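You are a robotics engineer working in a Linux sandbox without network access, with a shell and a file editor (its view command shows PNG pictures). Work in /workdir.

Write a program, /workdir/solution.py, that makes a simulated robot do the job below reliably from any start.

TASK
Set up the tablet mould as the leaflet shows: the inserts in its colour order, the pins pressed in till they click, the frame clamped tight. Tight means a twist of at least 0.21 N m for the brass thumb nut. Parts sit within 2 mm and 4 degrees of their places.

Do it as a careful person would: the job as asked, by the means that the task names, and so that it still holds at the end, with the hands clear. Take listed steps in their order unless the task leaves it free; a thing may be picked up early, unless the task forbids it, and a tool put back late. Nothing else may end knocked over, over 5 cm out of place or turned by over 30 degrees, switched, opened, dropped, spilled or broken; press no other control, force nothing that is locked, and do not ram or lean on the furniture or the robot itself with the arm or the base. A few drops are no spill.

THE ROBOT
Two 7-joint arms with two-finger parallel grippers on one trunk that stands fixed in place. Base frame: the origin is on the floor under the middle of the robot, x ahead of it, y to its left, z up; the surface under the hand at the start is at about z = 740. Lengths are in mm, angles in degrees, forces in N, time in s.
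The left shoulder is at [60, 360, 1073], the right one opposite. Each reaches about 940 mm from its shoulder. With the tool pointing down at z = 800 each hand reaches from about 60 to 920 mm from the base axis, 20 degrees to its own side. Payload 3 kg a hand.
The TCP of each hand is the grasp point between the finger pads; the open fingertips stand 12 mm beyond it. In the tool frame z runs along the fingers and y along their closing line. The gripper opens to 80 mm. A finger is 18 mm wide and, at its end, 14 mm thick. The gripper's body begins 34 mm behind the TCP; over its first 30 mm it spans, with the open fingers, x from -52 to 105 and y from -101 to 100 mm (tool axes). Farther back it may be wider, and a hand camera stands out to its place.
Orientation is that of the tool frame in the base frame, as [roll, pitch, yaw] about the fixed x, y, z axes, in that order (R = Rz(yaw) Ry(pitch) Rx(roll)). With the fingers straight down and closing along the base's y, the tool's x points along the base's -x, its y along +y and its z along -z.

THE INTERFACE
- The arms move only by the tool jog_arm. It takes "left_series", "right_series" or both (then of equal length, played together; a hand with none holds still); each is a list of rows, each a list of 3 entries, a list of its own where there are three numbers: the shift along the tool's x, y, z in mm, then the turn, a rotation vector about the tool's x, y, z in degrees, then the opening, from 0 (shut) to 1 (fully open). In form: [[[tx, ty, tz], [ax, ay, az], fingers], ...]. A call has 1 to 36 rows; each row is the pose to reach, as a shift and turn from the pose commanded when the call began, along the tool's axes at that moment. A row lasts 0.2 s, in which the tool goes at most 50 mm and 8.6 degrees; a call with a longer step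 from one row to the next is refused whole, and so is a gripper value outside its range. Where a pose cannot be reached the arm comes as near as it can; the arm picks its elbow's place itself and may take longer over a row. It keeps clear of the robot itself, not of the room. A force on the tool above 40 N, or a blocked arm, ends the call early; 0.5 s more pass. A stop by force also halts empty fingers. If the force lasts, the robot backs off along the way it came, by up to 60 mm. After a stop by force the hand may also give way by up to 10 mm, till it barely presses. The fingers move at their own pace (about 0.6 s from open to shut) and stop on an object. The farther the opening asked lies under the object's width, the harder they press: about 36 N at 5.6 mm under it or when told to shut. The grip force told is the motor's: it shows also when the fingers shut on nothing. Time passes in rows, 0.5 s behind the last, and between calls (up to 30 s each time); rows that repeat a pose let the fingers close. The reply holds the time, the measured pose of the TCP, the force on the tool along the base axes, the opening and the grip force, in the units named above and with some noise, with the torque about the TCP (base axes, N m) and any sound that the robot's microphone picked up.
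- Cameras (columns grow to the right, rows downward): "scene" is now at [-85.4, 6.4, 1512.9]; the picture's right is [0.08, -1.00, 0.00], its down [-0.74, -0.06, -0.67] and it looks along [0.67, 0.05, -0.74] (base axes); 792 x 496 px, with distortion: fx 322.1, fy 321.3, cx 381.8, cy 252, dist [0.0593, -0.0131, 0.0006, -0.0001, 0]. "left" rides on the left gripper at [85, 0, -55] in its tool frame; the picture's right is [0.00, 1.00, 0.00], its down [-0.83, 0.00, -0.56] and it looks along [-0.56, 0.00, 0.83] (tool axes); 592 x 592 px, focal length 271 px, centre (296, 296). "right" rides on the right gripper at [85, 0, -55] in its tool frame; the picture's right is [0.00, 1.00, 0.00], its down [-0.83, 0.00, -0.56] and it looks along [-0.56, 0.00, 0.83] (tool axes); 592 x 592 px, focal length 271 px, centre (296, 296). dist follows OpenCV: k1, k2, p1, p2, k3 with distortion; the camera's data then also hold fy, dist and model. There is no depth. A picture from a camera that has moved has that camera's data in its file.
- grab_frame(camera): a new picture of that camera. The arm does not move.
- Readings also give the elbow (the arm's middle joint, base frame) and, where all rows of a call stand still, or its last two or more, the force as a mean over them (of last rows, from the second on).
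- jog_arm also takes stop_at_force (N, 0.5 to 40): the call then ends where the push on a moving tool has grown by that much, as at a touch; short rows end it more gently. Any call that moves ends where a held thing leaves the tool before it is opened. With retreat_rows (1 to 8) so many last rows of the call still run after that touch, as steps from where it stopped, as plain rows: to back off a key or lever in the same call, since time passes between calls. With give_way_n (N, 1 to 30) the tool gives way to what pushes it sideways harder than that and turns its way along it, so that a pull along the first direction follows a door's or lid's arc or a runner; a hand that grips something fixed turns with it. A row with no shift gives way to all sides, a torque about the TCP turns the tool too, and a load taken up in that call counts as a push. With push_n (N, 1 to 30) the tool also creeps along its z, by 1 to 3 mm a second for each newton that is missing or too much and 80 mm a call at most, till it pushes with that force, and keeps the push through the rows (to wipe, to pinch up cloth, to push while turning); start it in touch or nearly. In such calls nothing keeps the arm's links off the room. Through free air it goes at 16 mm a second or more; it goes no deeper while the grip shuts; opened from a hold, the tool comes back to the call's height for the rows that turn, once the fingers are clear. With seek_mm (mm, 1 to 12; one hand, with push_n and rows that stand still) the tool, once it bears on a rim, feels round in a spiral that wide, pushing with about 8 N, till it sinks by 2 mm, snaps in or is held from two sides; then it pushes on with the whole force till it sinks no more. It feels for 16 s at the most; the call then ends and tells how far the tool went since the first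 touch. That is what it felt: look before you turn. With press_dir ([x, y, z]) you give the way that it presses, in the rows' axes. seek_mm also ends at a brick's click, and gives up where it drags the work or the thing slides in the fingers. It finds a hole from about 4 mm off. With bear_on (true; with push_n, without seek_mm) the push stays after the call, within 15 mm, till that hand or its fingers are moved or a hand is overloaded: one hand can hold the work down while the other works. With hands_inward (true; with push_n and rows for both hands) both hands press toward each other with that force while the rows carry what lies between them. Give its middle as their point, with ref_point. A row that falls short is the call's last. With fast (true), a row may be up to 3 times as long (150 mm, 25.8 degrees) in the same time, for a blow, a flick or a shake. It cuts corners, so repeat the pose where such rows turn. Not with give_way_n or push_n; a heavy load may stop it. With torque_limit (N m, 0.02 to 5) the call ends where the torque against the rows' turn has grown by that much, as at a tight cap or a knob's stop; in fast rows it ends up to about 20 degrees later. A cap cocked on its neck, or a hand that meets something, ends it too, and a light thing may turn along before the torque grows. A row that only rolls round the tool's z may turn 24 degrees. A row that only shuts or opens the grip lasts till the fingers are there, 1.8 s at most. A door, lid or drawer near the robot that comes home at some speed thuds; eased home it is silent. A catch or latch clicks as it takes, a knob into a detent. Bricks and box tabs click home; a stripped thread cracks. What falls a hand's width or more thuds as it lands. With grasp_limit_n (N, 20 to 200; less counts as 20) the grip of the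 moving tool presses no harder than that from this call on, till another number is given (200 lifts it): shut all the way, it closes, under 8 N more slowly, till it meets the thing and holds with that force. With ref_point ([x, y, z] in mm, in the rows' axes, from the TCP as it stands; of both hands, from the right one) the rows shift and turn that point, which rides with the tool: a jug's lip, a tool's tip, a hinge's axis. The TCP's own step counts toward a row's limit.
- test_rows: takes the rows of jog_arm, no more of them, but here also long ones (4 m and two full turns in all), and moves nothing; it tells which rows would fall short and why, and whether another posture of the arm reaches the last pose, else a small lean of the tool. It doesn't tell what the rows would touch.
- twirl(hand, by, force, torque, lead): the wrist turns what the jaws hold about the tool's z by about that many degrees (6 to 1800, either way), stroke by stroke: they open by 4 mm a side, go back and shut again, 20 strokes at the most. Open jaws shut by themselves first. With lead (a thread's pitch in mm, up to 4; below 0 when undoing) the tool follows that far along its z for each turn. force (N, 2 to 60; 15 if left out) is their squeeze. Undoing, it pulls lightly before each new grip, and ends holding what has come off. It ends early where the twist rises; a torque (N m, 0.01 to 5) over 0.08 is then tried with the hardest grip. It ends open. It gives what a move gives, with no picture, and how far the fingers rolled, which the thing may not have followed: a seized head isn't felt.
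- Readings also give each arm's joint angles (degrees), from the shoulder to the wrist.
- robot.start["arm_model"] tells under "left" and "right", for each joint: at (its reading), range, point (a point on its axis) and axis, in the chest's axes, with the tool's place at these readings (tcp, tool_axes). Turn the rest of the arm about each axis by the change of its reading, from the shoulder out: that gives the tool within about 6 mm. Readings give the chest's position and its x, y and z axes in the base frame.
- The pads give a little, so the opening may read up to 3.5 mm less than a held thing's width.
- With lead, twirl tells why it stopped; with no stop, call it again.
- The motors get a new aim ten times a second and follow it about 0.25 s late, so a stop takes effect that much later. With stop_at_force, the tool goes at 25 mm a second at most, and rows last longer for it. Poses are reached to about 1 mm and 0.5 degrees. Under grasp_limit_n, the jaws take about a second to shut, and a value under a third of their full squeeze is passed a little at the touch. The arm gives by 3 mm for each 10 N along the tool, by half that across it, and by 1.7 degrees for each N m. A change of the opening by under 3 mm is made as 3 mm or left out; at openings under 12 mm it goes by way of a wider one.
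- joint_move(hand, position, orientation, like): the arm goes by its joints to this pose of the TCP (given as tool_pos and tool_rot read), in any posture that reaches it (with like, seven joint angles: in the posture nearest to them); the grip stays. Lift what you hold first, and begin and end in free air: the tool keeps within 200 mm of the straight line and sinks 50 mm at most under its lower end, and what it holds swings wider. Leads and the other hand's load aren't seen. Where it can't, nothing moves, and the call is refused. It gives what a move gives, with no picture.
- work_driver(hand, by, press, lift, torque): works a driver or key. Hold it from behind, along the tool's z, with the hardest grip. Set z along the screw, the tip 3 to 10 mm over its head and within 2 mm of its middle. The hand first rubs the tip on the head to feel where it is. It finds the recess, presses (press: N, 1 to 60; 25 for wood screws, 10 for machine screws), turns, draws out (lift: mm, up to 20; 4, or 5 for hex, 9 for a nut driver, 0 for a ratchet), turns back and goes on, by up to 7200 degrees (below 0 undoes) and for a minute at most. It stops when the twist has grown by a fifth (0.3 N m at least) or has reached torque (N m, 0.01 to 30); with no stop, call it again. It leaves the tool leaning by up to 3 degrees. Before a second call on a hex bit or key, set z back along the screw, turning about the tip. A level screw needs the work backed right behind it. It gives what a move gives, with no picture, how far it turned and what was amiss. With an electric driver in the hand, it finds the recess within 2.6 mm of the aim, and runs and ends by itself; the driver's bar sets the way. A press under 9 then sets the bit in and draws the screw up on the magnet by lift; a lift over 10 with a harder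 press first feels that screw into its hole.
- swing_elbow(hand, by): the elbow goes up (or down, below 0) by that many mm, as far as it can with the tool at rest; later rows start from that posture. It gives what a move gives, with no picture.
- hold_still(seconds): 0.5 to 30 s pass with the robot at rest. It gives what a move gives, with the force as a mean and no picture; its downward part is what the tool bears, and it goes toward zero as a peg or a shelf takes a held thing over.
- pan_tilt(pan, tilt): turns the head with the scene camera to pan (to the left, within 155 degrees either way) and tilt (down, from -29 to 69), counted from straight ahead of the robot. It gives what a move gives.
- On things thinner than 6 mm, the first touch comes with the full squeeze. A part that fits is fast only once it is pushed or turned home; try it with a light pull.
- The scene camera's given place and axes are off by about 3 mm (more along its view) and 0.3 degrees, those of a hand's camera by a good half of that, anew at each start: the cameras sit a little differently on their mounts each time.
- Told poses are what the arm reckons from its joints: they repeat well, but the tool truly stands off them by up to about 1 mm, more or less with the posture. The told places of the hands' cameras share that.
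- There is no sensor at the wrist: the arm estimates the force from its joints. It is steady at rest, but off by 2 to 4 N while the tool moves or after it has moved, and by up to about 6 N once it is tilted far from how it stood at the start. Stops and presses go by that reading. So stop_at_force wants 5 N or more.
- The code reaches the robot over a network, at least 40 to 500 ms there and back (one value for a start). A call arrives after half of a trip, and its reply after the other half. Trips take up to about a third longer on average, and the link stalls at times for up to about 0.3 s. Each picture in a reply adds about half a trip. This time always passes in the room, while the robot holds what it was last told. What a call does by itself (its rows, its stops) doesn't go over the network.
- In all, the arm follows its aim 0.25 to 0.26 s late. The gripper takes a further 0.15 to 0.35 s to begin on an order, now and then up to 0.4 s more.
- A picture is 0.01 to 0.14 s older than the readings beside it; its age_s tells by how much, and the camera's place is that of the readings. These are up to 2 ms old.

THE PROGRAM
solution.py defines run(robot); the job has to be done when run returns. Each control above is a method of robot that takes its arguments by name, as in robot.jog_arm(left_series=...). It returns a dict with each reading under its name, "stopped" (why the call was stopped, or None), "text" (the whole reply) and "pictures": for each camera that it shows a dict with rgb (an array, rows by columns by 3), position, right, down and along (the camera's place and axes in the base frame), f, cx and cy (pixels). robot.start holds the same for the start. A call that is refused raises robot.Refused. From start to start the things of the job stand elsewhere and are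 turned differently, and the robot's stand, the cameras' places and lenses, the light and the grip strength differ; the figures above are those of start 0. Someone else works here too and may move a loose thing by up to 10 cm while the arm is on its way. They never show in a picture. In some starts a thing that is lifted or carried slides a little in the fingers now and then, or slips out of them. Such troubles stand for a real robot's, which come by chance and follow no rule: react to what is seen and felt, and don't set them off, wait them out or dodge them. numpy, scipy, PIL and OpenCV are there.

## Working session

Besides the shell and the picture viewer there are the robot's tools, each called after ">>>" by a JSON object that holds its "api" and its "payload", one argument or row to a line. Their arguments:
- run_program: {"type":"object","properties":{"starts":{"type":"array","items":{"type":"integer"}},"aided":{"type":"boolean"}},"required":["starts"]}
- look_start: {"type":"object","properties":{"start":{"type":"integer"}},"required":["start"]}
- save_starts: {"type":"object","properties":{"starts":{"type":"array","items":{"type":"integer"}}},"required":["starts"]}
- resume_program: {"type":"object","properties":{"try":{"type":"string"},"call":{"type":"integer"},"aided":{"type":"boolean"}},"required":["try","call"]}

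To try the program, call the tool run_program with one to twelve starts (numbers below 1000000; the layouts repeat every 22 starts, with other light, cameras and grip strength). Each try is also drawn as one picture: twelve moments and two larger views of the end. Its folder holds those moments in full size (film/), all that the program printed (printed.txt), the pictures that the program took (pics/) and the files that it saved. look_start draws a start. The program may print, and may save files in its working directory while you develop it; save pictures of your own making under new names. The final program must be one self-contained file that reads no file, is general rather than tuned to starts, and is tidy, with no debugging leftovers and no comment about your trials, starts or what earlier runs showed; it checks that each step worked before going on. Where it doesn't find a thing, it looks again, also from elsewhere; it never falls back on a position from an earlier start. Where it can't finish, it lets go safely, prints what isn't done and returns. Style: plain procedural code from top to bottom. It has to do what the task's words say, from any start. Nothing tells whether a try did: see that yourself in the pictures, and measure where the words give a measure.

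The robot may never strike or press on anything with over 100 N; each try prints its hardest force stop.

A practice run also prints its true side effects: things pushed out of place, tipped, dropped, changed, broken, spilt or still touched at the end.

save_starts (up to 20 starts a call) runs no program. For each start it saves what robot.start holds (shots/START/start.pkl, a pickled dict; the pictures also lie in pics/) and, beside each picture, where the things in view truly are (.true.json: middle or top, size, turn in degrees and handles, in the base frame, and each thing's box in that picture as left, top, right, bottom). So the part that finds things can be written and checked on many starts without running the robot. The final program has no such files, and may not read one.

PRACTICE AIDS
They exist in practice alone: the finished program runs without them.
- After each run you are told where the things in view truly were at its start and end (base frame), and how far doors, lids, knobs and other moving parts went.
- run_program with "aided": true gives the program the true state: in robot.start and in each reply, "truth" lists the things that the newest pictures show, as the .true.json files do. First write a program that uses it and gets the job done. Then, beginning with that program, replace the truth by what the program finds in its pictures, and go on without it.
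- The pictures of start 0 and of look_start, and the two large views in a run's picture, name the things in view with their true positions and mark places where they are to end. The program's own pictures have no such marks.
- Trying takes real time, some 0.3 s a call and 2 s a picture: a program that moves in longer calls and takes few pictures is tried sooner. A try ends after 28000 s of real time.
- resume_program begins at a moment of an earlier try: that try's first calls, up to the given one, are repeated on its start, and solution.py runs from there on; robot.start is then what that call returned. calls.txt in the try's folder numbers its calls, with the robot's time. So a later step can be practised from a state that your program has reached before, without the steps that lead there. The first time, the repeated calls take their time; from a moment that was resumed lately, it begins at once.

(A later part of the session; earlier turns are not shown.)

>>> {"api": "run_program", "payload": {
  "starts": [110,111,112,113,114,115,116,117,118,119,120]
}}

```text
start 110: the program ran to its end; ended at 1201 s after 534 calls; force stops 0; side effects: none; picture: runs/027_start110/film.png
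truly, at the start (base frame, mm): aluminium mould carrier middle [674.0, 8.0, 767.0], turned -90.0 degrees; arched mould insert middle [687.0, 247.0, 749.0], turned 22.0 degrees; pointed mould insert middle [536.0, 347.0, 749.0], turned 179.0 degrees; oval mould insert middle [593.0, 233.0, 749.0], turned -86.0 degrees; oblong mould insert middle [740.0, 347.0, 749.0], turned -116.0 degrees; clamp frame middle [565.0, -5.0, 745.0], turned -90.0 degrees; core pin middle [488.0, 34.0, 746.0], turned 17.0 degrees; core pin middle [836.0, -213.0, 746.0], turned 60.0 degrees; core pin middle [685.0, -368.0, 746.0], turned -90.0 degrees; core pin middle [509.0, -49.0, 751.0], turned -161.0 degrees; brass thumb nut middle [755.0, -269.0, 748.0], turned 48.0 degrees; brass thumb nut middle [780.0, -98.0, 748.0], turned 117.0 degrees; pin block middle [570.0, -285.0, 750.0], turned -90.0 degrees; wax macaron middle [580.0, -445.0, 750.0], turned -90.0 degrees; wax heart middle [681.0, -450.0, 749.0], turned -78.0 degrees; pink gift box inner wall middle [650.0, -524.0, 741.0], turned to 0.0 degrees (shut 90.0, open 0.0)
truly, at the end (base frame, mm): aluminium mould carrier middle [671.0, 8.0, 767.0], turned -90.0 degrees; arched mould insert middle [670.0, 110.0, 763.0], turned -90.0 degrees; pointed mould insert middle [671.0, 42.0, 763.0], turned -90.0 degrees; oval mould insert middle [671.0, -26.0, 763.0], turned -90.0 degrees; oblong mould insert middle [672.0, -94.0, 763.0], turned -90.0 degrees; clamp frame middle [671.0, 9.0, 777.0], turned -89.0 degrees; core pin middle [690.0, -94.0, 772.0], turned 137.0 degrees; core pin middle [689.0, -26.0, 772.0], turned -151.0 degrees; core pin middle [688.0, 110.0, 772.0], turned -53.0 degrees; core pin middle [689.0, 42.0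, 772.0], turned -68.0 degrees; brass thumb nut middle [672.0, -143.0, 790.0], turned 22.0 degrees; brass thumb nut middle [670.0, 159.0, 790.0], turned 135.0 degrees; pink gift box right front ear middle [554.0, -568.0, 741.0], turned to -0.0 degrees (shut 90.0, open 0.0); wax macaron middle [580.0, -445.0, 750.0], turned -90.0 degrees; pink gift box right side middle [554.0, -648.0, 741.0], turned to 0.0 degrees (shut 90.0, open 0.0); pink gift box inner wall middle [650.0, -524.0, 741.0], turned to 0.0 degrees (shut 90.0, open 0.0)
truly, parts that move: pink gift box inner wall turns from 90 (shut) to 0 (open) degrees: 0 at the start, 0 to 0 on the way, 0 at the end; pink gift box right front ear turns from 90 (shut) to 0 (open) degrees: -0 at the start, -0 to -0 on the way, -0 at the end; pink gift box right side turns from 90 (shut) to 0 (open) degrees: 0 at the start, 0 to 0 on the way, 0 at the end
Trouble: the purple insert has moved
The mould is set up: pink, blue, green, purple

start 111: the program ran to its end; ended at 1327 s after 516 calls; force stops 0; side effects: none; picture: runs/027_start111/film.png
truly, at the start (base frame, mm): aluminium mould carrier middle [589.0, 56.0, 767.0], turned -91.0 degrees; arched mould insert middle [499.0, 313.0, 749.0], turned 178.0 degrees; pointed mould insert middle [451.0, 464.0, 749.0], turned 159.0 degrees; oval mould insert middle [577.0, 357.0, 749.0], turned 165.0 degrees; oblong mould insert middle [693.0, 334.0, 749.0], turned -178.0 degrees; clamp frame middle [462.0, 54.0, 745.0], turned -91.0 degrees; core pin middle [473.0, -142.0, 746.0], turned -90.0 degrees; core pin middle [677.0, -98.0, 746.0], turned 92.0 degrees; core pin middle [695.0, -171.0, 746.0], turned -91.0 degrees; core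 pin middle [572.0, -276.0, 746.0], turned -126.0 degrees; brass thumb nut middle [560.0, -201.0, 748.0], turned 19.0 degrees; brass thumb nut middle [693.0, -266.0, 748.0], turned -74.0 degrees; pin block middle [470.0, -235.0, 750.0], turned -90.0 degrees; tablet mould leaflet middle [829.0, 68.0, 873.0], turned -90.0 degrees; wax macaron middle [480.0, -395.0, 750.0], turned -90.0 degrees; wax heart middle [581.0, -400.0, 749.0], turned -78.0 degrees
truly, at the end (base frame, mm): aluminium mould carrier middle [586.0, 56.0, 767.0], turned -91.0 degrees; arched mould insert middle [587.0, 158.0, 763.0], turned -91.0 degrees; pointed mould insert middle [586.0, 90.0, 763.0], turned -91.0 degrees; oval mould insert middle [586.0, 22.0, 763.0], turned -91.0 degrees; oblong mould insert middle [584.0, -46.0, 763.0], turned -91.0 degrees; clamp frame middle [586.0, 57.0, 777.0], turned -91.0 degrees; core pin middle [603.0, -46.0, 772.0], turned -156.0 degrees; core pin middle [605.0, 158.0, 772.0], turned -26.0 degrees; core pin middle [603.0, 22.0, 772.0], turned -95.0 degrees; core pin middle [604.0, 90.0, 772.0], turned -66.0 degrees; brass thumb nut middle [587.0, 207.0, 790.0], turned -9.0 degrees; brass thumb nut middle [584.0, -95.0, 790.0], turned -94.0 degrees; pink gift box right front ear middle [454.0, -518.0, 741.0], turned to -0.0 degrees (shut 90.0, open 0.0); pink gift box right side middle [454.0, -598.0, 741.0], turned to 0.0 degrees (shut 90.0, open 0.0); wax macaron middle [480.0, -395.0, 750.0], turned -90.0 degrees; pink gift box wall top middle [550.0, -497.0, 741.0], turned to -0.0 degrees (shut 90.0, open 0.0)
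truly, parts that move: pink gift box inner wall turns from 90 (shut) to 0 (open) degrees: 0 at the start, 0 to 0 on the way, 0 at the end; pink gift box right front ear turns from 90 (shut) to 0 (open) degrees: -0 at the start, -0 to -0 on the way, -0 at the end; pink gift box right side turns from 90 (shut) to 0 (open) degrees: 0 at the start, 0 to 0 on the way, 0 at the end; pink gift box wall top turns from 90 (shut) to 0 (open) degrees: -0 at the start, -0 to -0 on the way, -0 at the end; pink gift box left front ear turns from 90 (shut) to 0 (open) degrees: -0 at the start, -0 to -0 on the way, -0 at the end
The mould is set up: pink, blue, green, purple

start 112: the program ran to its end; ended at 1392 s after 541 calls; force stops 0; side effects: none; picture: runs/027_start112/film.png
truly, at the start (base frame, mm): aluminium mould carrier middle [789.0, 34.0, 767.0], turned -93.0 degrees; arched mould insert middle [794.0, 300.0, 749.0], turned 140.0 degrees; pointed mould insert middle [638.0, 388.0, 749.0], turned 159.0 degrees; oval mould insert middle [644.0, 270.0, 749.0], turned 38.0 degrees; oblong mould insert middle [818.0, 405.0, 749.0], turned 112.0 degrees; clamp frame middle [665.0, 45.0, 745.0], turned -90.0 degrees; core pin middle [685.0, -332.0, 746.0], turned 73.0 degrees; core pin middle [930.0, -269.0, 746.0], turned 96.0 degrees; core pin middle [635.0, -61.0, 754.0], turned 44.0 degrees; core pin middle [599.0, -172.0, 746.0], turned 151.0 degrees; brass thumb nut middle [611.0, -360.0, 748.0], turned -36.0 degrees; brass thumb nut middle [614.0, -236.0, 748.0], turned 163.0 degrees; pin block middle [670.0, -235.0, 750.0], turned -90.0 degrees; wax macaron middle [680.0, -395.0, 750.0], turned -90.0 degrees; wax heart middle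 [781.0, -400.0, 749.0], turned -78.0 degrees; pink gift box inner wall middle [750.0, -474.0, 741.0], turned to 0.0 degrees (shut 90.0, open 0.0)
truly, at the end (base frame, mm): aluminium mould carrier middle [787.0, 33.0, 767.0], turned -93.0 degrees; arched mould insert middle [793.0, 135.0, 763.0], turned -93.0 degrees; pointed mould insert middle [789.0, 67.0, 763.0], turned -94.0 degrees; oval mould insert middle [785.0, -1.0, 763.0], turned -94.0 degrees; oblong mould insert middle [781.0, -68.0, 763.0], turned -94.0 degrees; clamp frame middle [787.0, 33.0, 777.0], turned -93.0 degrees; core pin middle [811.0, 134.0, 772.0], turned -2.0 degrees; core pin middle [807.0, 66.0, 772.0], turned -96.0 degrees; core pin middle [803.0, -2.0, 772.0], turned 27.0 degrees; core pin middle [799.0, -70.0, 772.0], turned 78.0 degrees; brass thumb nut middle [796.0, 184.0, 790.0], turned -50.0 degrees; brass thumb nut middle [778.0, -118.0, 790.0], turned 164.0 degrees; pink gift box right front ear middle [654.0, -519.0, 741.0], turned to -0.0 degrees (shut 90.0, open 0.0); pink gift box right side middle [654.0, -598.0, 741.0], turned to 0.0 degrees (shut 90.0, open 0.0); wax macaron middle [680.0, -395.0, 750.0], turned -90.0 degrees; pink gift box right back ear middle [654.0, -676.0, 741.0], turned to 0.0 degrees (shut 90.0, open 0.0)
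truly, parts that move: pink gift box inner wall turns from 90 (shut) to 0 (open) degrees: 0 at the start, 0 to 0 on the way, 0 at the end; pink gift box right front ear turns from 90 (shut) to 0 (open) degrees: -0 at the start, -0 to -0 on the way, -0 at the end; pink gift box right side turns from 90 (shut) to 0 (open) degrees: 0 at the start, 0 to 0 on the way, 0 at the end; pink gift box right back ear turns from 90 (shut) to 0 (open) degrees: 0 at the start, 0 to 0 on the way, 0 at the end; pink gift box left front ear turns from 90 (shut) to 0 (open) degrees: -0 at the start, -0 to -0 on the way, -0 at the end
The mould is set up: pink, blue, green, purple

start 113: the program ran to its end; ended at 1348 s after 526 calls; force stops 0; side effects: none; picture: runs/027_start113/film.png
truly, at the start (base frame, mm): aluminium mould carrier middle [686.0, 37.0, 767.0], turned -88.0 degrees; arched mould insert middle [682.0, 326.0, 749.0], turned -79.0 degrees; pointed mould insert middle [596.0, 415.0, 749.0], turned 97.0 degrees; oval mould insert middle [545.0, 320.0, 749.0], turned 104.0 degrees; oblong mould insert middle [771.0, 363.0, 749.0], turned 2.0 degrees; clamp frame middle [550.0, 48.0, 745.0], turned -92.0 degrees; core pin middle [807.0, -370.0, 746.0], turned 144.0 degrees; core pin middle [730.0, -286.0, 746.0], turned -173.0 degrees; core pin middle [618.0, -181.0, 746.0], turned 163.0 degrees; core pin middle [745.0, -199.0, 746.0], turned 68.0 degrees; brass thumb nut middle [798.0, -183.0, 748.0], turned -154.0 degrees; brass thumb nut middle [688.0, -202.0, 748.0], turned -139.0 degrees; pin block middle [570.0, -235.0, 750.0], turned -90.0 degrees; wax macaron middle [580.0, -395.0, 750.0], turned -90.0 degrees; wax heart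 middle [681.0, -400.0, 749.0], turned -78.0 degrees; pink gift box right front ear middle [554.0, -518.0, 741.0], turned to -0.0 degrees (shut 90.0, open 0.0)
truly, at the end (base frame, mm): aluminium mould carrier middle [685.0, 37.0, 767.0], turned -88.0 degrees; arched mould insert middle [681.0, 139.0, 763.0], turned -88.0 degrees; pointed mould insert middle [683.0, 71.0, 763.0], turned -88.0 degrees; oval mould insert middle [686.0, 3.0, 763.0], turned -88.0 degrees; oblong mould insert middle [689.0, -65.0, 763.0], turned -88.0 degrees; clamp frame middle [684.0, 37.0, 777.0], turned -88.0 degrees; core pin middle [706.0, -64.0, 772.0], turned -54.0 degrees; core pin middle [701.0, 71.0, 772.0], turned -45.0 degrees; core pin middle [699.0, 139.0, 772.0], turned -46.0 degrees; core pin middle [704.0, 4.0, 772.0], turned -73.0 degrees; brass thumb nut middle [679.0, 188.0, 790.0], turned -153.0 degrees; brass thumb nut middle [690.0, -114.0, 790.0], turned -179.0 degrees; pink gift box right front ear middle [554.0, -518.0, 741.0], turned to -0.0 degrees (shut 90.0, open 0.0); pink gift box right side middle [554.0, -598.0, 741.0], turned to 0.0 degrees (shut 90.0, open 0.0); wax macaron middle [580.0, -395.0, 750.0], turned -90.0 degrees; pink gift box right back ear middle [554.0, -676.0, 741.0], turned to 0.0 degrees (shut 90.0, open 0.0)
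truly, parts that move: pink gift box right front ear turns from 90 (shut) to 0 (open) degrees: -0 at the start, -0 to -0 on the way, -0 at the end; pink gift box right side turns from 90 (shut) to 0 (open) degrees: 0 at the start, 0 to 0 on the way, 0 at the end; pink gift box right back ear turns from 90 (shut) to 0 (open) degrees: 0 at the start, 0 to 0 on the way, 0 at the end; pink gift box inner wall turns from 90 (shut) to 0 (open) degrees: 0 at the start, 0 to 0 on the way, 0 at the end; pink gift box wall top turns from 90 (shut) to 0 (open) degrees: -0 at the start, -0 to -0 on the way, -0 at the end; pink gift box left front ear turns from 90 (shut) to 0 (open) degrees: -0 at the start, -0 to -0 on the way, -0 at the end
Trouble: the left hand was stopped: stopped in row 17 (left hand): the held thing left the tool; the commanded pose is now the measured one
The mould is set up: pink, blue, green, purple

start 114: the program ran to its end; ended at 1368 s after 516 calls; force stops 0; side effects: none; picture: runs/027_start114/film.png
truly, at the start (base frame, mm): aluminium mould carrier middle [730.0, 71.0, 767.0], turned -87.0 degrees; arched mould insert middle [901.0, 367.0, 749.0], turned 32.0 degrees; pointed mould insert middle [624.0, 406.0, 749.0], turned 0.0 degrees; oval mould insert middle [594.0, 304.0, 749.0], turned 70.0 degrees; oblong mould insert middle [784.0, 346.0, 749.0], turned 28.0 degrees; clamp frame middle [605.0, 45.0, 745.0], turned -90.0 degrees; core pin middle [553.0, -123.0, 746.0], turned -162.0 degrees; core pin middle [851.0, -53.0, 746.0], turned 58.0 degrees; core pin middle [731.0, -262.0, 746.0], turned 55.0 degrees; core pin middle [554.0, -247.0, 746.0], turned -112.0 degrees; brass thumb nut middle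 [723.0, -196.0, 748.0], turned 45.0 degrees; brass thumb nut middle [850.0, -294.0, 748.0], turned -28.0 degrees; pin block middle [620.0, -235.0, 750.0], turned -90.0 degrees; wax macaron middle [630.0, -395.0, 750.0], turned -90.0 degrees; wax heart middle [731.0, -400.0, 749.0], turned -78.0 degrees; pink gift box inner wall middle [700.0, -474.0, 741.0], turned to 0.0 degrees (shut 90.0, open 0.0)
truly, at the end (base frame, mm): aluminium mould carrier middle [730.0, 69.0, 767.0], turned -87.0 degrees; arched mould insert middle [725.0, 171.0, 763.0], turned -87.0 degrees; pointed mould insert middle [728.0, 103.0, 763.0], turned -87.0 degrees; oval mould insert middle [732.0, 35.0, 763.0], turned -87.0 degrees; oblong mould insert middle [735.0, -33.0, 763.0], turned -87.0 degrees; clamp frame middle [729.0, 69.0, 777.0], turned -87.0 degrees; core pin middle [753.0, -32.0, 772.0], turned 9.0 degrees; core pin middle [743.0, 172.0, 772.0], turned -66.0 degrees; core pin middle [749.0, 36.0, 772.0], turned -30.0 degrees; core pin middle [746.0, 104.0, 772.0], turned -45.0 degrees; brass thumb nut middle [722.0, 220.0, 790.0], turned 21.0 degrees; brass thumb nut middle [737.0, -82.0, 790.0], turned -57.0 degrees; pink gift box right front ear middle [604.0, -518.0, 741.0], turned to -0.0 degrees (shut 90.0, open 0.0); pink gift box right side middle [604.0, -598.0, 741.0], turned to 0.0 degrees (shut 90.0, open 0.0); wax macaron middle [630.0, -395.0, 750.0], turned -90.0 degrees; pink gift box right back ear middle [604.0, -676.0, 741.0], turned to 0.0 degrees (shut 90.0, open 0.0)
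truly, parts that move: pink gift box inner wall turns from 90 (shut) to 0 (open) degrees: 0 at the start, 0 to 0 on the way, 0 at the end; pink gift box right front ear turns from 90 (shut) to 0 (open) degrees: -0 at the start, -0 to -0 on the way, -0 at the end; pink gift box right side turns from 90 (shut) to 0 (open) degrees: 0 at the start, 0 to 0 on the way, 0 at the end; pink gift box right back ear turns from 90 (shut) to 0 (open) degrees: 0 at the start, 0 to 0 on the way, 0 at the end; pink gift box wall top turns from 90 (shut) to 0 (open) degrees: -0 at the start, -0 to -0 on the way, -0 at the end; pink gift box left front ear turns from 90 (shut) to 0 (open) degrees: -0 at the start, -0 to -0 on the way, -0 at the end
The mould is set up: pink, blue, green, purple

start 115: the program ran to its end; ended at 1247 s after 574 calls; force stops 0; side effects: none; picture: runs/027_start115/film.png
truly, at the start (base frame, mm): aluminium mould carrier middle [690.0, 95.0, 767.0], turned -90.0 degrees; arched mould insert middle [716.0, 368.0, 749.0], turned -55.0 degrees; pointed mould insert middle [555.0, 341.0, 749.0], turned 51.0 degrees; oval mould insert middle [604.0, 462.0, 749.0], turned -99.0 degrees; oblong mould insert middle [823.0, 403.0, 749.0], turned 142.0 degrees; clamp frame middle [565.0, 95.0, 745.0], turned -90.0 degrees; core pin middle [612.0, -129.0, 746.0], turned -42.0 degrees; core pin middle [627.0, -200.0, 746.0], turned -123.0 degrees; core pin middle [601.0, -108.0, 746.0], turned -160.0 degrees; core pin middle [696.0, -148.0, 746.0], turned 135.0 degrees; brass thumb nut middle [837.0, -224.0, 748.0], turned 117.0 degrees; brass thumb nut middle [707.0, -231.0, 748.0], turned -58.0 degrees; pin block middle [570.0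, -185.0, 750.0], turned -90.0 degrees; wax macaron middle [580.0, -345.0, 750.0], turned -90.0 degrees; wax heart middle [681.0, -350.0, 749.0], turned -78.0 degrees; pink gift box inner wall middle [650.0, -424.0, 741.0], turned to 0.0 degrees (shut 90.0, open 0.0)
truly, at the end (base frame, mm): aluminium mould carrier middle [688.0, 94.0, 767.0], turned -90.0 degrees; arched mould insert middle [689.0, 197.0, 763.0], turned -90.0 degrees; pointed mould insert middle [689.0, 129.0, 763.0], turned -90.0 degrees; oval mould insert middle [688.0, 61.0, 763.0], turned -90.0 degrees; oblong mould insert middle [688.0, -7.0, 763.0], turned -91.0 degrees; clamp frame middle [688.0, 95.0, 777.0], turned -90.0 degrees; core pin middle [707.0, 196.0, 772.0], turned -49.0 degrees; core pin middle [706.0, 128.0, 772.0], turned -49.0 degrees; core pin middle [706.0, -8.0, 772.0], turned 59.0 degrees; core pin middle [706.0, 60.0, 772.0], turned -71.0 degrees; brass thumb nut middle [688.0, -57.0, 790.0], turned 70.0 degrees; brass thumb nut middle [689.0, 245.0, 790.0], turned -84.0 degrees; pink gift box right front ear middle [554.0, -468.0, 741.0], turned to -0.0 degrees (shut 90.0, open 0.0); pink gift box right side middle [554.0, -548.0, 741.0], turned to 0.0 degrees (shut 90.0, open 0.0); pink gift box right back ear middle [554.0, -626.0, 741.0], turned to 0.0 degrees (shut 90.0, open 0.0); wax macaron middle [580.0, -345.0, 750.0], turned -90.0 degrees
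truly, parts that move: pink gift box inner wall turns from 90 (shut) to 0 (open) degrees: 0 at the start, 0 to 0 on the way, 0 at the end; pink gift box right front ear turns from 90 (shut) to 0 (open) degrees: -0 at the start, -0 to -0 on the way, -0 at the end; pink gift box wall top turns from 90 (shut) to 0 (open) degrees: -0 at the start, -0 to -0 on the way, -0 at the end; pink gift box right side turns from 90 (shut) to 0 (open) degrees: 0 at the start, 0 to 0 on the way, 0 at the end; pink gift box right back ear turns from 90 (shut) to 0 (open) degrees: 0 at the start, 0 to 0 on the way, 0 at the end; pink gift box left front ear turns from 90 (shut) to 0 (open) degrees: -0 at the start, -0 to -0 on the way, -0 at the end
Trouble: the fingers missed the red pin
Trouble: something is in the way of the brass nut
The mould is set up: pink, blue, green, purple

start 116: the program ran to its end; ended at 1415 s after 558 calls; force stops 0; side effects: none; picture: runs/027_start116/film.png
truly, at the start (base frame, mm): aluminium mould carrier middle [633.0, 36.0, 767.0], turned -89.0 degrees; arched mould insert middle [632.0, 315.0, 749.0], turned 178.0 degrees; pointed mould insert middle [685.0, 409.0, 749.0], turned -86.0 degrees; oval mould insert middle [508.0, 302.0, 749.0], turned 125.0 degrees; oblong mould insert middle [550.0, 431.0, 749.0], turned 175.0 degrees; clamp frame middle [501.0, 67.0, 745.0], turned -94.0 degrees; core pin middle [596.0, -283.0, 746.0], turned 153.0 degrees; core pin middle [733.0, 22.0, 746.0], turned -73.0 degrees; core pin middle [463.0, -208.0, 746.0], turned -161.0 degrees; core pin middle [720.0, -243.0, 746.0], turned -175.0 degrees; brass thumb nut middle [655.0, -208.0, 748.0], turned 138.0 degrees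; brass thumb nut middle [803.0, -326.0, 748.0], turned -159.0 degrees; pin block middle [520.0, -235.0, 750.0], turned -90.0 degrees; wax macaron middle [530.0, -395.0, 750.0], turned -90.0 degrees; wax heart middle [631.0, -400.0, 749.0], turned -78.0 degrees; pink gift box inner wall middle [600.0, -474.0, 741.0], turned to 0.0 degrees (shut 90.0, open 0.0)
truly, at the end (base frame, mm): aluminium mould carrier middle [630.0, 34.0, 767.0], turned -88.0 degrees; arched mould insert middle [627.0, 136.0, 763.0], turned -89.0 degrees; pointed mould insert middle [629.0, 68.0, 763.0], turned -88.0 degrees; oval mould insert middle [631.0, 0.0, 763.0], turned -89.0 degrees; oblong mould insert middle [633.0, -68.0, 763.0], turned -89.0 degrees; clamp frame middle [630.0, 34.0, 777.0], turned -88.0 degrees; core pin middle [647.0, 69.0, 772.0], turned -47.0 degrees; core pin middle [651.0, -67.0, 772.0], turned 65.0 degrees; core pin middle [649.0, 1.0, 772.0], turned 53.0 degrees; core pin middle [645.0, 137.0, 772.0], turned -69.0 degrees; brass thumb nut middle [626.0, 185.0, 790.0], turned 114.0 degrees; brass thumb nut middle [635.0, -117.0, 790.0], turned -171.0 degrees; pink gift box right front ear middle [504.0, -518.0, 741.0], turned to -0.0 degrees (shut 90.0, open 0.0); pink gift box right side middle [504.0, -598.0, 741.0], turned to 0.0 degrees (shut 90.0, open 0.0); wax macaron middle [530.0, -395.0, 750.0], turned -90.0 degrees; pink gift box wall top middle [600.0, -497.0, 741.0], turned to -0.0 degrees (shut 90.0, open 0.0)
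truly, parts that move: pink gift box inner wall turns from 90 (shut) to 0 (open) degrees: 0 at the start, 0 to 0 on the way, 0 at the end; pink gift box right front ear turns from 90 (shut) to 0 (open) degrees: -0 at the start, -0 to -0 on the way, -0 at the end; pink gift box right side turns from 90 (shut) to 0 (open) degrees: 0 at the start, 0 to 0 on the way, 0 at the end; pink gift box wall top turns from 90 (shut) to 0 (open) degrees: -0 at the start, -0 to -0 on the way, -0 at the end; pink gift box left front ear turns from 90 (shut) to 0 (open) degrees: -0 at the start, -0 to -0 on the way, -0 at the end
Trouble: the blue insert has moved
Trouble: the red pin has turned in the fingers
The mould is set up: pink, blue, green, purple

start 117: the program ran to its end; ended at 1495 s after 574 calls; force stops 1, the hardest at 40 N; side effects: none; picture: runs/027_start117/film.png
truly, at the start (base frame, mm): aluminium mould carrier middle [805.0, 145.0, 767.0], turned 100.0 degrees; arched mould insert middle [761.0, 455.0, 749.0], turned -98.0 degrees; pointed mould insert middle [660.0, 447.0, 749.0], turned -138.0 degrees; oval mould insert middle [670.0, 355.0, 749.0], turned 87.0 degrees; oblong mould insert middle [915.0, 390.0, 749.0], turned 73.0 degrees; clamp frame middle [665.0, 95.0, 745.0], turned -90.0 degrees; core pin middle [593.0, -53.0, 746.0], turned -168.0 degrees; core pin middle [674.0, 69.0, 751.0], turned -14.0 degrees; core pin middle [752.0, -223.0, 746.0], turned -12.0 degrees; core pin middle [643.0, 48.0, 752.0], turned -74.0 degrees; brass thumb nut middle [921.0, -197.0, 748.0], turned 29.0 degrees; brass thumb nut middle [830.0, -70.0, 748.0], turned 93.0 degrees; pin block middle [670.0, -185.0, 750.0], turned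 -90.0 degrees; wax macaron middle [680.0, -345.0, 750.0], turned -90.0 degrees
truly, at the end (base frame, mm): aluminium mould carrier middle [770.0, 140.0, 767.0], turned 87.0 degrees; arched mould insert middle [766.0, 37.0, 763.0], turned 87.0 degrees; pointed mould insert middle [769.0, 105.0, 763.0], turned 87.0 degrees; oval mould insert middle [772.0, 173.0, 763.0], turned 87.0 degrees; oblong mould insert middle [775.0, 241.0, 763.0], turned 87.0 degrees; clamp frame middle [770.0, 140.0, 777.0], turned -93.0 degrees; core pin middle [754.0, 174.0, 772.0], turned -85.0 degrees; core pin middle [748.0, 39.0, 772.0], turned 14.0 degrees; core pin middle [751.0, 107.0, 772.0], turned -70.0 degrees; core pin middle [757.0, 242.0, 772.0], turned 57.0 degrees; brass thumb nut middle [777.0, 291.0, 790.0], turned -45.0 degrees; brass thumb nut middle [764.0, -11.0, 790.0], turned 86.0 degrees; pink gift box right front ear middle [654.0, -469.0, 741.0], turned to -0.0 degrees (shut 90.0, open 0.0); pink gift box right side middle [654.0, -548.0, 741.0], turned to 0.0 degrees (shut 90.0, open 0.0); wax macaron middle [680.0, -345.0, 750.0], turned -90.0 degrees; pink gift box right lid wing middle [664.0, -703.0, 741.0], turned to 0.0 degrees (shut 90.0, open 0.0)
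truly, parts that move: pink gift box right front ear turns from 90 (shut) to 0 (open) degrees: -0 at the start, -0 to -0 on the way, -0 at the end; pink gift box right side turns from 90 (shut) to 0 (open) degrees: 0 at the start, 0 to 0 on the way, 0 at the end; pink gift box right back ear turns from 90 (shut) to 0 (open) degrees: 0 at the start, 0 to 0 on the way, 0 at the end; pink gift box inner wall turns from 90 (shut) to 0 (open) degrees: 0 at the start, 0 to 0 on the way, 0 at the end; pink gift box left front ear turns from 90 (shut) to 0 (open) degrees: -0 at the start, -0 to -0 on the way, -0 at the end; pink gift box right lid wing turns from 90 (shut) to 0 (open) degrees: 0 at the start, 0 to 0 on the way, 0 at the end
Trouble: the right hand was stopped: stopped in row 4 (right hand): the held thing left the tool; the commanded pose is now the measured one
The mould is set up: pink, blue, green, purple

start 118: the program ran to its end; ended at 1432 s after 540 calls; force stops 0; side effects: none; picture: runs/027_start118/film.png
truly, at the start (base frame, mm): aluminium mould carrier middle [712.0, 156.0, 767.0], turned -90.0 degrees; arched mould insert middle [703.0, 401.0, 749.0], turned 150.0 degrees; pointed mould insert middle [559.0, 504.0, 749.0], turned -149.0 degrees; oval mould insert middle [591.0, 388.0, 749.0], turned 138.0 degrees; oblong mould insert middle [740.0, 494.0, 749.0], turned -82.0 degrees; clamp frame middle [553.0, 129.0, 745.0], turned -87.0 degrees; core pin middle [516.0, -86.0, 746.0], turned -148.0 degrees; core pin middle [552.0, -242.0, 746.0], turned 14.0 degrees; core pin middle [579.0, -227.0, 746.0], turned -136.0 degrees; core pin middle [658.0, -113.0, 746.0], turned -165.0 degrees; brass thumb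 nut middle [847.0, -41.0, 748.0], turned 43.0 degrees; brass thumb nut middle [676.0, -184.0, 748.0], turned 99.0 degrees; pin block middle [570.0, -135.0, 750.0], turned -90.0 degrees; wax macaron middle [580.0, -295.0, 750.0], turned -90.0 degrees; wax heart middle [681.0, -300.0, 749.0], turned -78.0 degrees; pink gift box inner wall middle [650.0, -374.0, 741.0], turned to 0.0 degrees (shut 90.0, open 0.0)
truly, at the end (base frame, mm): aluminium mould carrier middle [710.0, 156.0, 767.0], turned -90.0 degrees; arched mould insert middle [710.0, 258.0, 763.0], turned -90.0 degrees; pointed mould insert middle [710.0, 190.0, 763.0], turned -90.0 degrees; oval mould insert middle [710.0, 122.0, 763.0], turned -90.0 degrees; oblong mould insert middle [711.0, 54.0, 763.0], turned -90.0 degrees; clamp frame middle [710.0, 156.0, 777.0], turned -90.0 degrees; core pin middle [729.0, 54.0, 772.0], turned 59.0 degrees; core pin middle [728.0, 258.0, 772.0], turned -39.0 degrees; core pin middle [729.0, 122.0, 772.0], turned -29.0 degrees; core pin middle [728.0, 190.0, 772.0], turned -67.0 degrees; brass thumb nut middle [711.0, 5.0, 790.0], turned -61.0 degrees; brass thumb nut middle [710.0, 307.0, 790.0], turned 110.0 degrees; pink gift box right side middle [554.0, -498.0, 741.0], turned to 0.0 degrees (shut 90.0, open 0.0); pink gift box right back ear middle [554.0, -576.0, 741.0], turned to 0.0 degrees (shut 90.0, open 0.0); pink gift box right front ear middle [554.0, -418.0, 741.0], turned to -0.0 degrees (shut 90.0, open 0.0); pink gift box right lid wing middle [564.0, -653.0, 741.0], turned to 0.0 degrees (shut 90.0, open 0.0)
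truly, parts that move: pink gift box inner wall turns from 90 (shut) to 0 (open) degrees: 0 at the start, 0 to 0 on the way, 0 at the end; pink gift box right front ear turns from 90 (shut) to 0 (open) degrees: -0 at the start, -0 to -0 on the way, -0 at the end; pink gift box right side turns from 90 (shut) to 0 (open) degrees: 0 at the start, 0 to 0 on the way, 0 at the end; pink gift box right back ear turns from 90 (shut) to 0 (open) degrees: 0 at the start, 0 to 0 on the way, 0 at the end; pink gift box right lid wing turns from 90 (shut) to 0 (open) degrees: 0 at the start, 0 to 0 on the way, 0 at the end
The mould is set up: pink, blue, green, purple

start 119: the program ran to its end; ended at 1431 s after 556 calls; force stops 0; side effects: none; picture: runs/027_start119/film.png
truly, at the start (base frame, mm): aluminium mould carrier middle [799.0, 48.0, 767.0], turned -96.0 degrees; arched mould insert middle [797.0, 319.0, 749.0], turned 79.0 degrees; pointed mould insert middle [624.0, 405.0, 749.0], turned 23.0 degrees; oval mould insert middle [919.0, 275.0, 749.0], turned -103.0 degrees; oblong mould insert middle [664.0, 280.0, 749.0], turned -56.0 degrees; clamp frame middle [665.0, 45.0, 745.0], turned -90.0 degrees; core pin middle [622.0, -310.0, 746.0], turned 123.0 degrees; core pin middle [854.0, -201.0, 746.0], turned -38.0 degrees; core pin middle [746.0, -224.0, 746.0], turned -128.0 degrees; core pin middle [614.0, -209.0, 746.0], turned -95.0 degrees; brass thumb nut middle [617.0, -395.0, 748.0], turned -140.0 degrees; brass thumb nut middle [757.0, -316.0, 748.0], turned 51.0 degrees; pin block middle [670.0, -235.0, 750.0], turned -90.0 degrees; wax macaron middle [680.0, -395.0, 750.0], turned -90.0 degrees; wax heart middle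 [781.0, -400.0, 749.0], turned -78.0 degrees; pink gift box right front ear middle [654.0, -519.0, 741.0], turned to -0.0 degrees (shut 90.0, open 0.0)
truly, at the end (base frame, mm): aluminium mould carrier middle [796.0, 49.0, 767.0], turned -95.0 degrees; arched mould insert middle [806.0, 151.0, 763.0], turned -96.0 degrees; pointed mould insert middle [800.0, 83.0, 763.0], turned -96.0 degrees; oval mould insert middle [793.0, 15.0, 763.0], turned -96.0 degrees; oblong mould insert middle [787.0, -52.0, 763.0], turned -96.0 degrees; clamp frame middle [796.0, 49.0, 777.0], turned -95.0 degrees; core pin middle [811.0, 13.0, 772.0], turned -46.0 degrees; core pin middle [805.0, -54.0, 772.0], turned 12.0 degrees; core pin middle [824.0, 149.0, 772.0], turned -44.0 degrees; core pin middle [818.0, 81.0, 772.0], turned -62.0 degrees; brass thumb nut middle [782.0, -101.0, 790.0], turned -163.0 degrees; brass thumb nut middle [811.0, 199.0, 790.0], turned 70.0 degrees; pink gift box right front ear middle [654.0, -519.0, 741.0], turned to -0.0 degrees (shut 90.0, open 0.0); pink gift box right side middle [654.0, -598.0, 741.0], turned to 0.0 degrees (shut 90.0, open 0.0); wax macaron middle [680.0, -395.0, 750.0], turned -90.0 degrees; pink gift box right back ear middle [654.0, -676.0, 741.0], turned to 0.0 degrees (shut 90.0, open 0.0)
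truly, parts that move: pink gift box right front ear turns from 90 (shut) to 0 (open) degrees: -0 at the start, -0 to -0 on the way, -0 at the end; pink gift box right side turns from 90 (shut) to 0 (open) degrees: 0 at the start, 0 to 0 on the way, 0 at the end; pink gift box right back ear turns from 90 (shut) to 0 (open) degrees: 0 at the start, 0 to 0 on the way, 0 at the end; pink gift box inner wall turns from 90 (shut) to 0 (open) degrees: 0 at the start, 0 to 0 on the way, 0 at the end
Trouble: the pink insert has moved
The mould is set up: pink, blue, green, purple

start 120: the program ran to its end; ended at 1221 s after 500 calls; force stops 0; side effects: none; picture: runs/027_start120/film.png
truly, at the start (base frame, mm): aluminium mould carrier middle [647.0, 37.0, 767.0], turned -83.0 degrees; arched mould insert middle [623.0, 397.0, 749.0], turned -92.0 degrees; pointed mould insert middle [477.0, 386.0, 749.0], turned -169.0 degrees; oval mould insert middle [585.0, 302.0, 749.0], turned 135.0 degrees; oblong mould insert middle [772.0, 380.0, 749.0], turned -49.0 degrees; clamp frame middle [515.0, 45.0, 745.0], turned -90.0 degrees; core pin middle [561.0, -212.0, 746.0], turned 129.0 degrees; core pin middle [445.0, 47.0, 746.0], turned 170.0 degrees; core pin middle [463.0, -200.0, 746.0], turned -167.0 degrees; core pin middle [541.0, -340.0, 746.0], turned 10.0 degrees; brass thumb nut middle [695.0, -225.0, 748.0], turned -104.0 degrees; brass thumb nut middle [670.0, -288.0, 748.0], turned 164.0 degrees; pin block middle [520.0, -235.0, 750.0], turned -90.0 degrees; wax macaron middle [530.0, -395.0, 750.0], turned -90.0 degrees; wax heart middle [631.0, -400.0, 749.0], turned -78.0 degrees; pink gift box inner wall middle [600.0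, -474.0, 741.0], turned to 0.0 degrees (shut 90.0, open 0.0)
truly, at the end (base frame, mm): aluminium mould carrier middle [645.0, 37.0, 767.0], turned -83.0 degrees; arched mould insert middle [632.0, 138.0, 763.0], turned -83.0 degrees; pointed mould insert middle [641.0, 71.0, 763.0], turned -83.0 degrees; oval mould insert middle [649.0, 4.0, 763.0], turned -83.0 degrees; oblong mould insert middle [658.0, -64.0, 763.0], turned -83.0 degrees; clamp frame middle [644.0, 37.0, 777.0], turned -83.0 degrees; core pin middle [667.0, 6.0, 772.0], turned -102.0 degrees; core pin middle [650.0, 140.0, 773.0], turned -72.0 degrees; core pin middle [676.0, -62.0, 772.0], turned 56.0 degrees; core pin middle [658.0, 73.0, 772.0], turned -62.0 degrees; brass thumb nut middle [625.0, 187.0, 790.0], turned -89.0 degrees; brass thumb nut middle [665.0, -113.0, 790.0], turned 153.0 degrees; pink gift box right front ear middle [504.0, -518.0, 741.0], turned to -0.0 degrees (shut 90.0, open 0.0); pink gift box right side middle [504.0, -598.0, 741.0], turned to 0.0 degrees (shut 90.0, open 0.0); wax macaron middle [530.0, -395.0, 750.0], turned -90.0 degrees; pink gift box wall top middle [600.0, -497.0, 741.0], turned to -0.0 degrees (shut 90.0, open 0.0)
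truly, parts that move: pink gift box inner wall turns from 90 (shut) to 0 (open) degrees: 0 at the start, 0 to 0 on the way, 0 at the end; pink gift box right front ear turns from 90 (shut) to 0 (open) degrees: -0 at the start, -0 to -0 on the way, -0 at the end; pink gift box right side turns from 90 (shut) to 0 (open) degrees: 0 at the start, 0 to 0 on the way, 0 at the end; pink gift box wall top turns from 90 (shut) to 0 (open) degrees: -0 at the start, -0 to -0 on the way, -0 at the end
The mould is set up: pink, blue, green, purple
```

View /workdir/runs/027_start117/film.png

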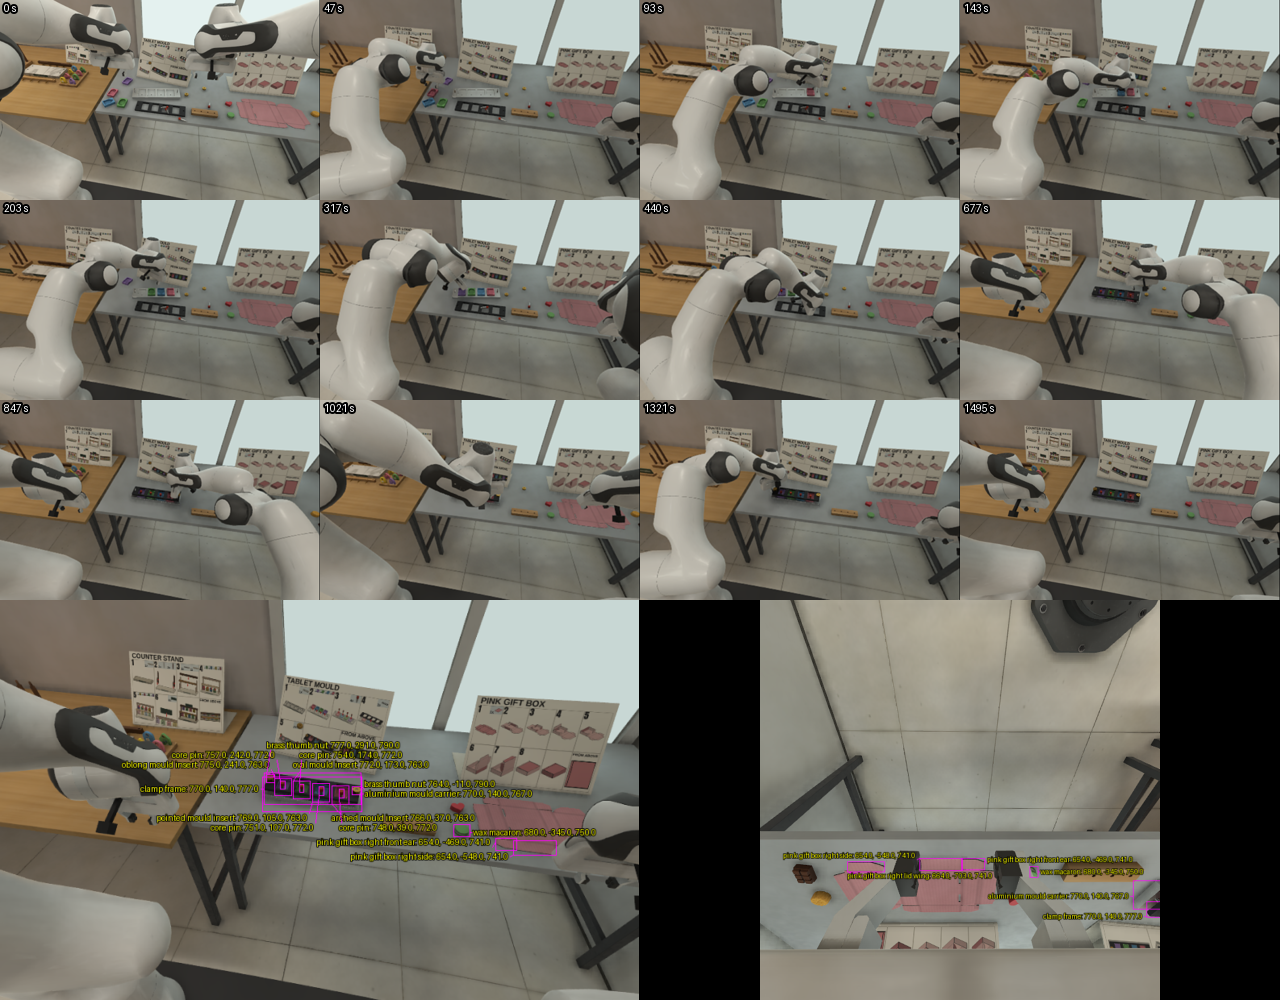

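```bash
cd /workdir; ls runs/027_start117 | tr '\n' ' '; grep twirl runs/027_start117/calls.txt | tail -3 | cut -c1-300; grep -i "force\|left the" runs/027_start117/calls.txt | grep -v "twirl\|stop_at_force" | cut -c1-220 | head -5
```

```text
calls.txt film film.png pics printed.txt solution.py 554 1430.6 s twirl
563 1460.3 s twirl
571 1488.7 s twirl
```

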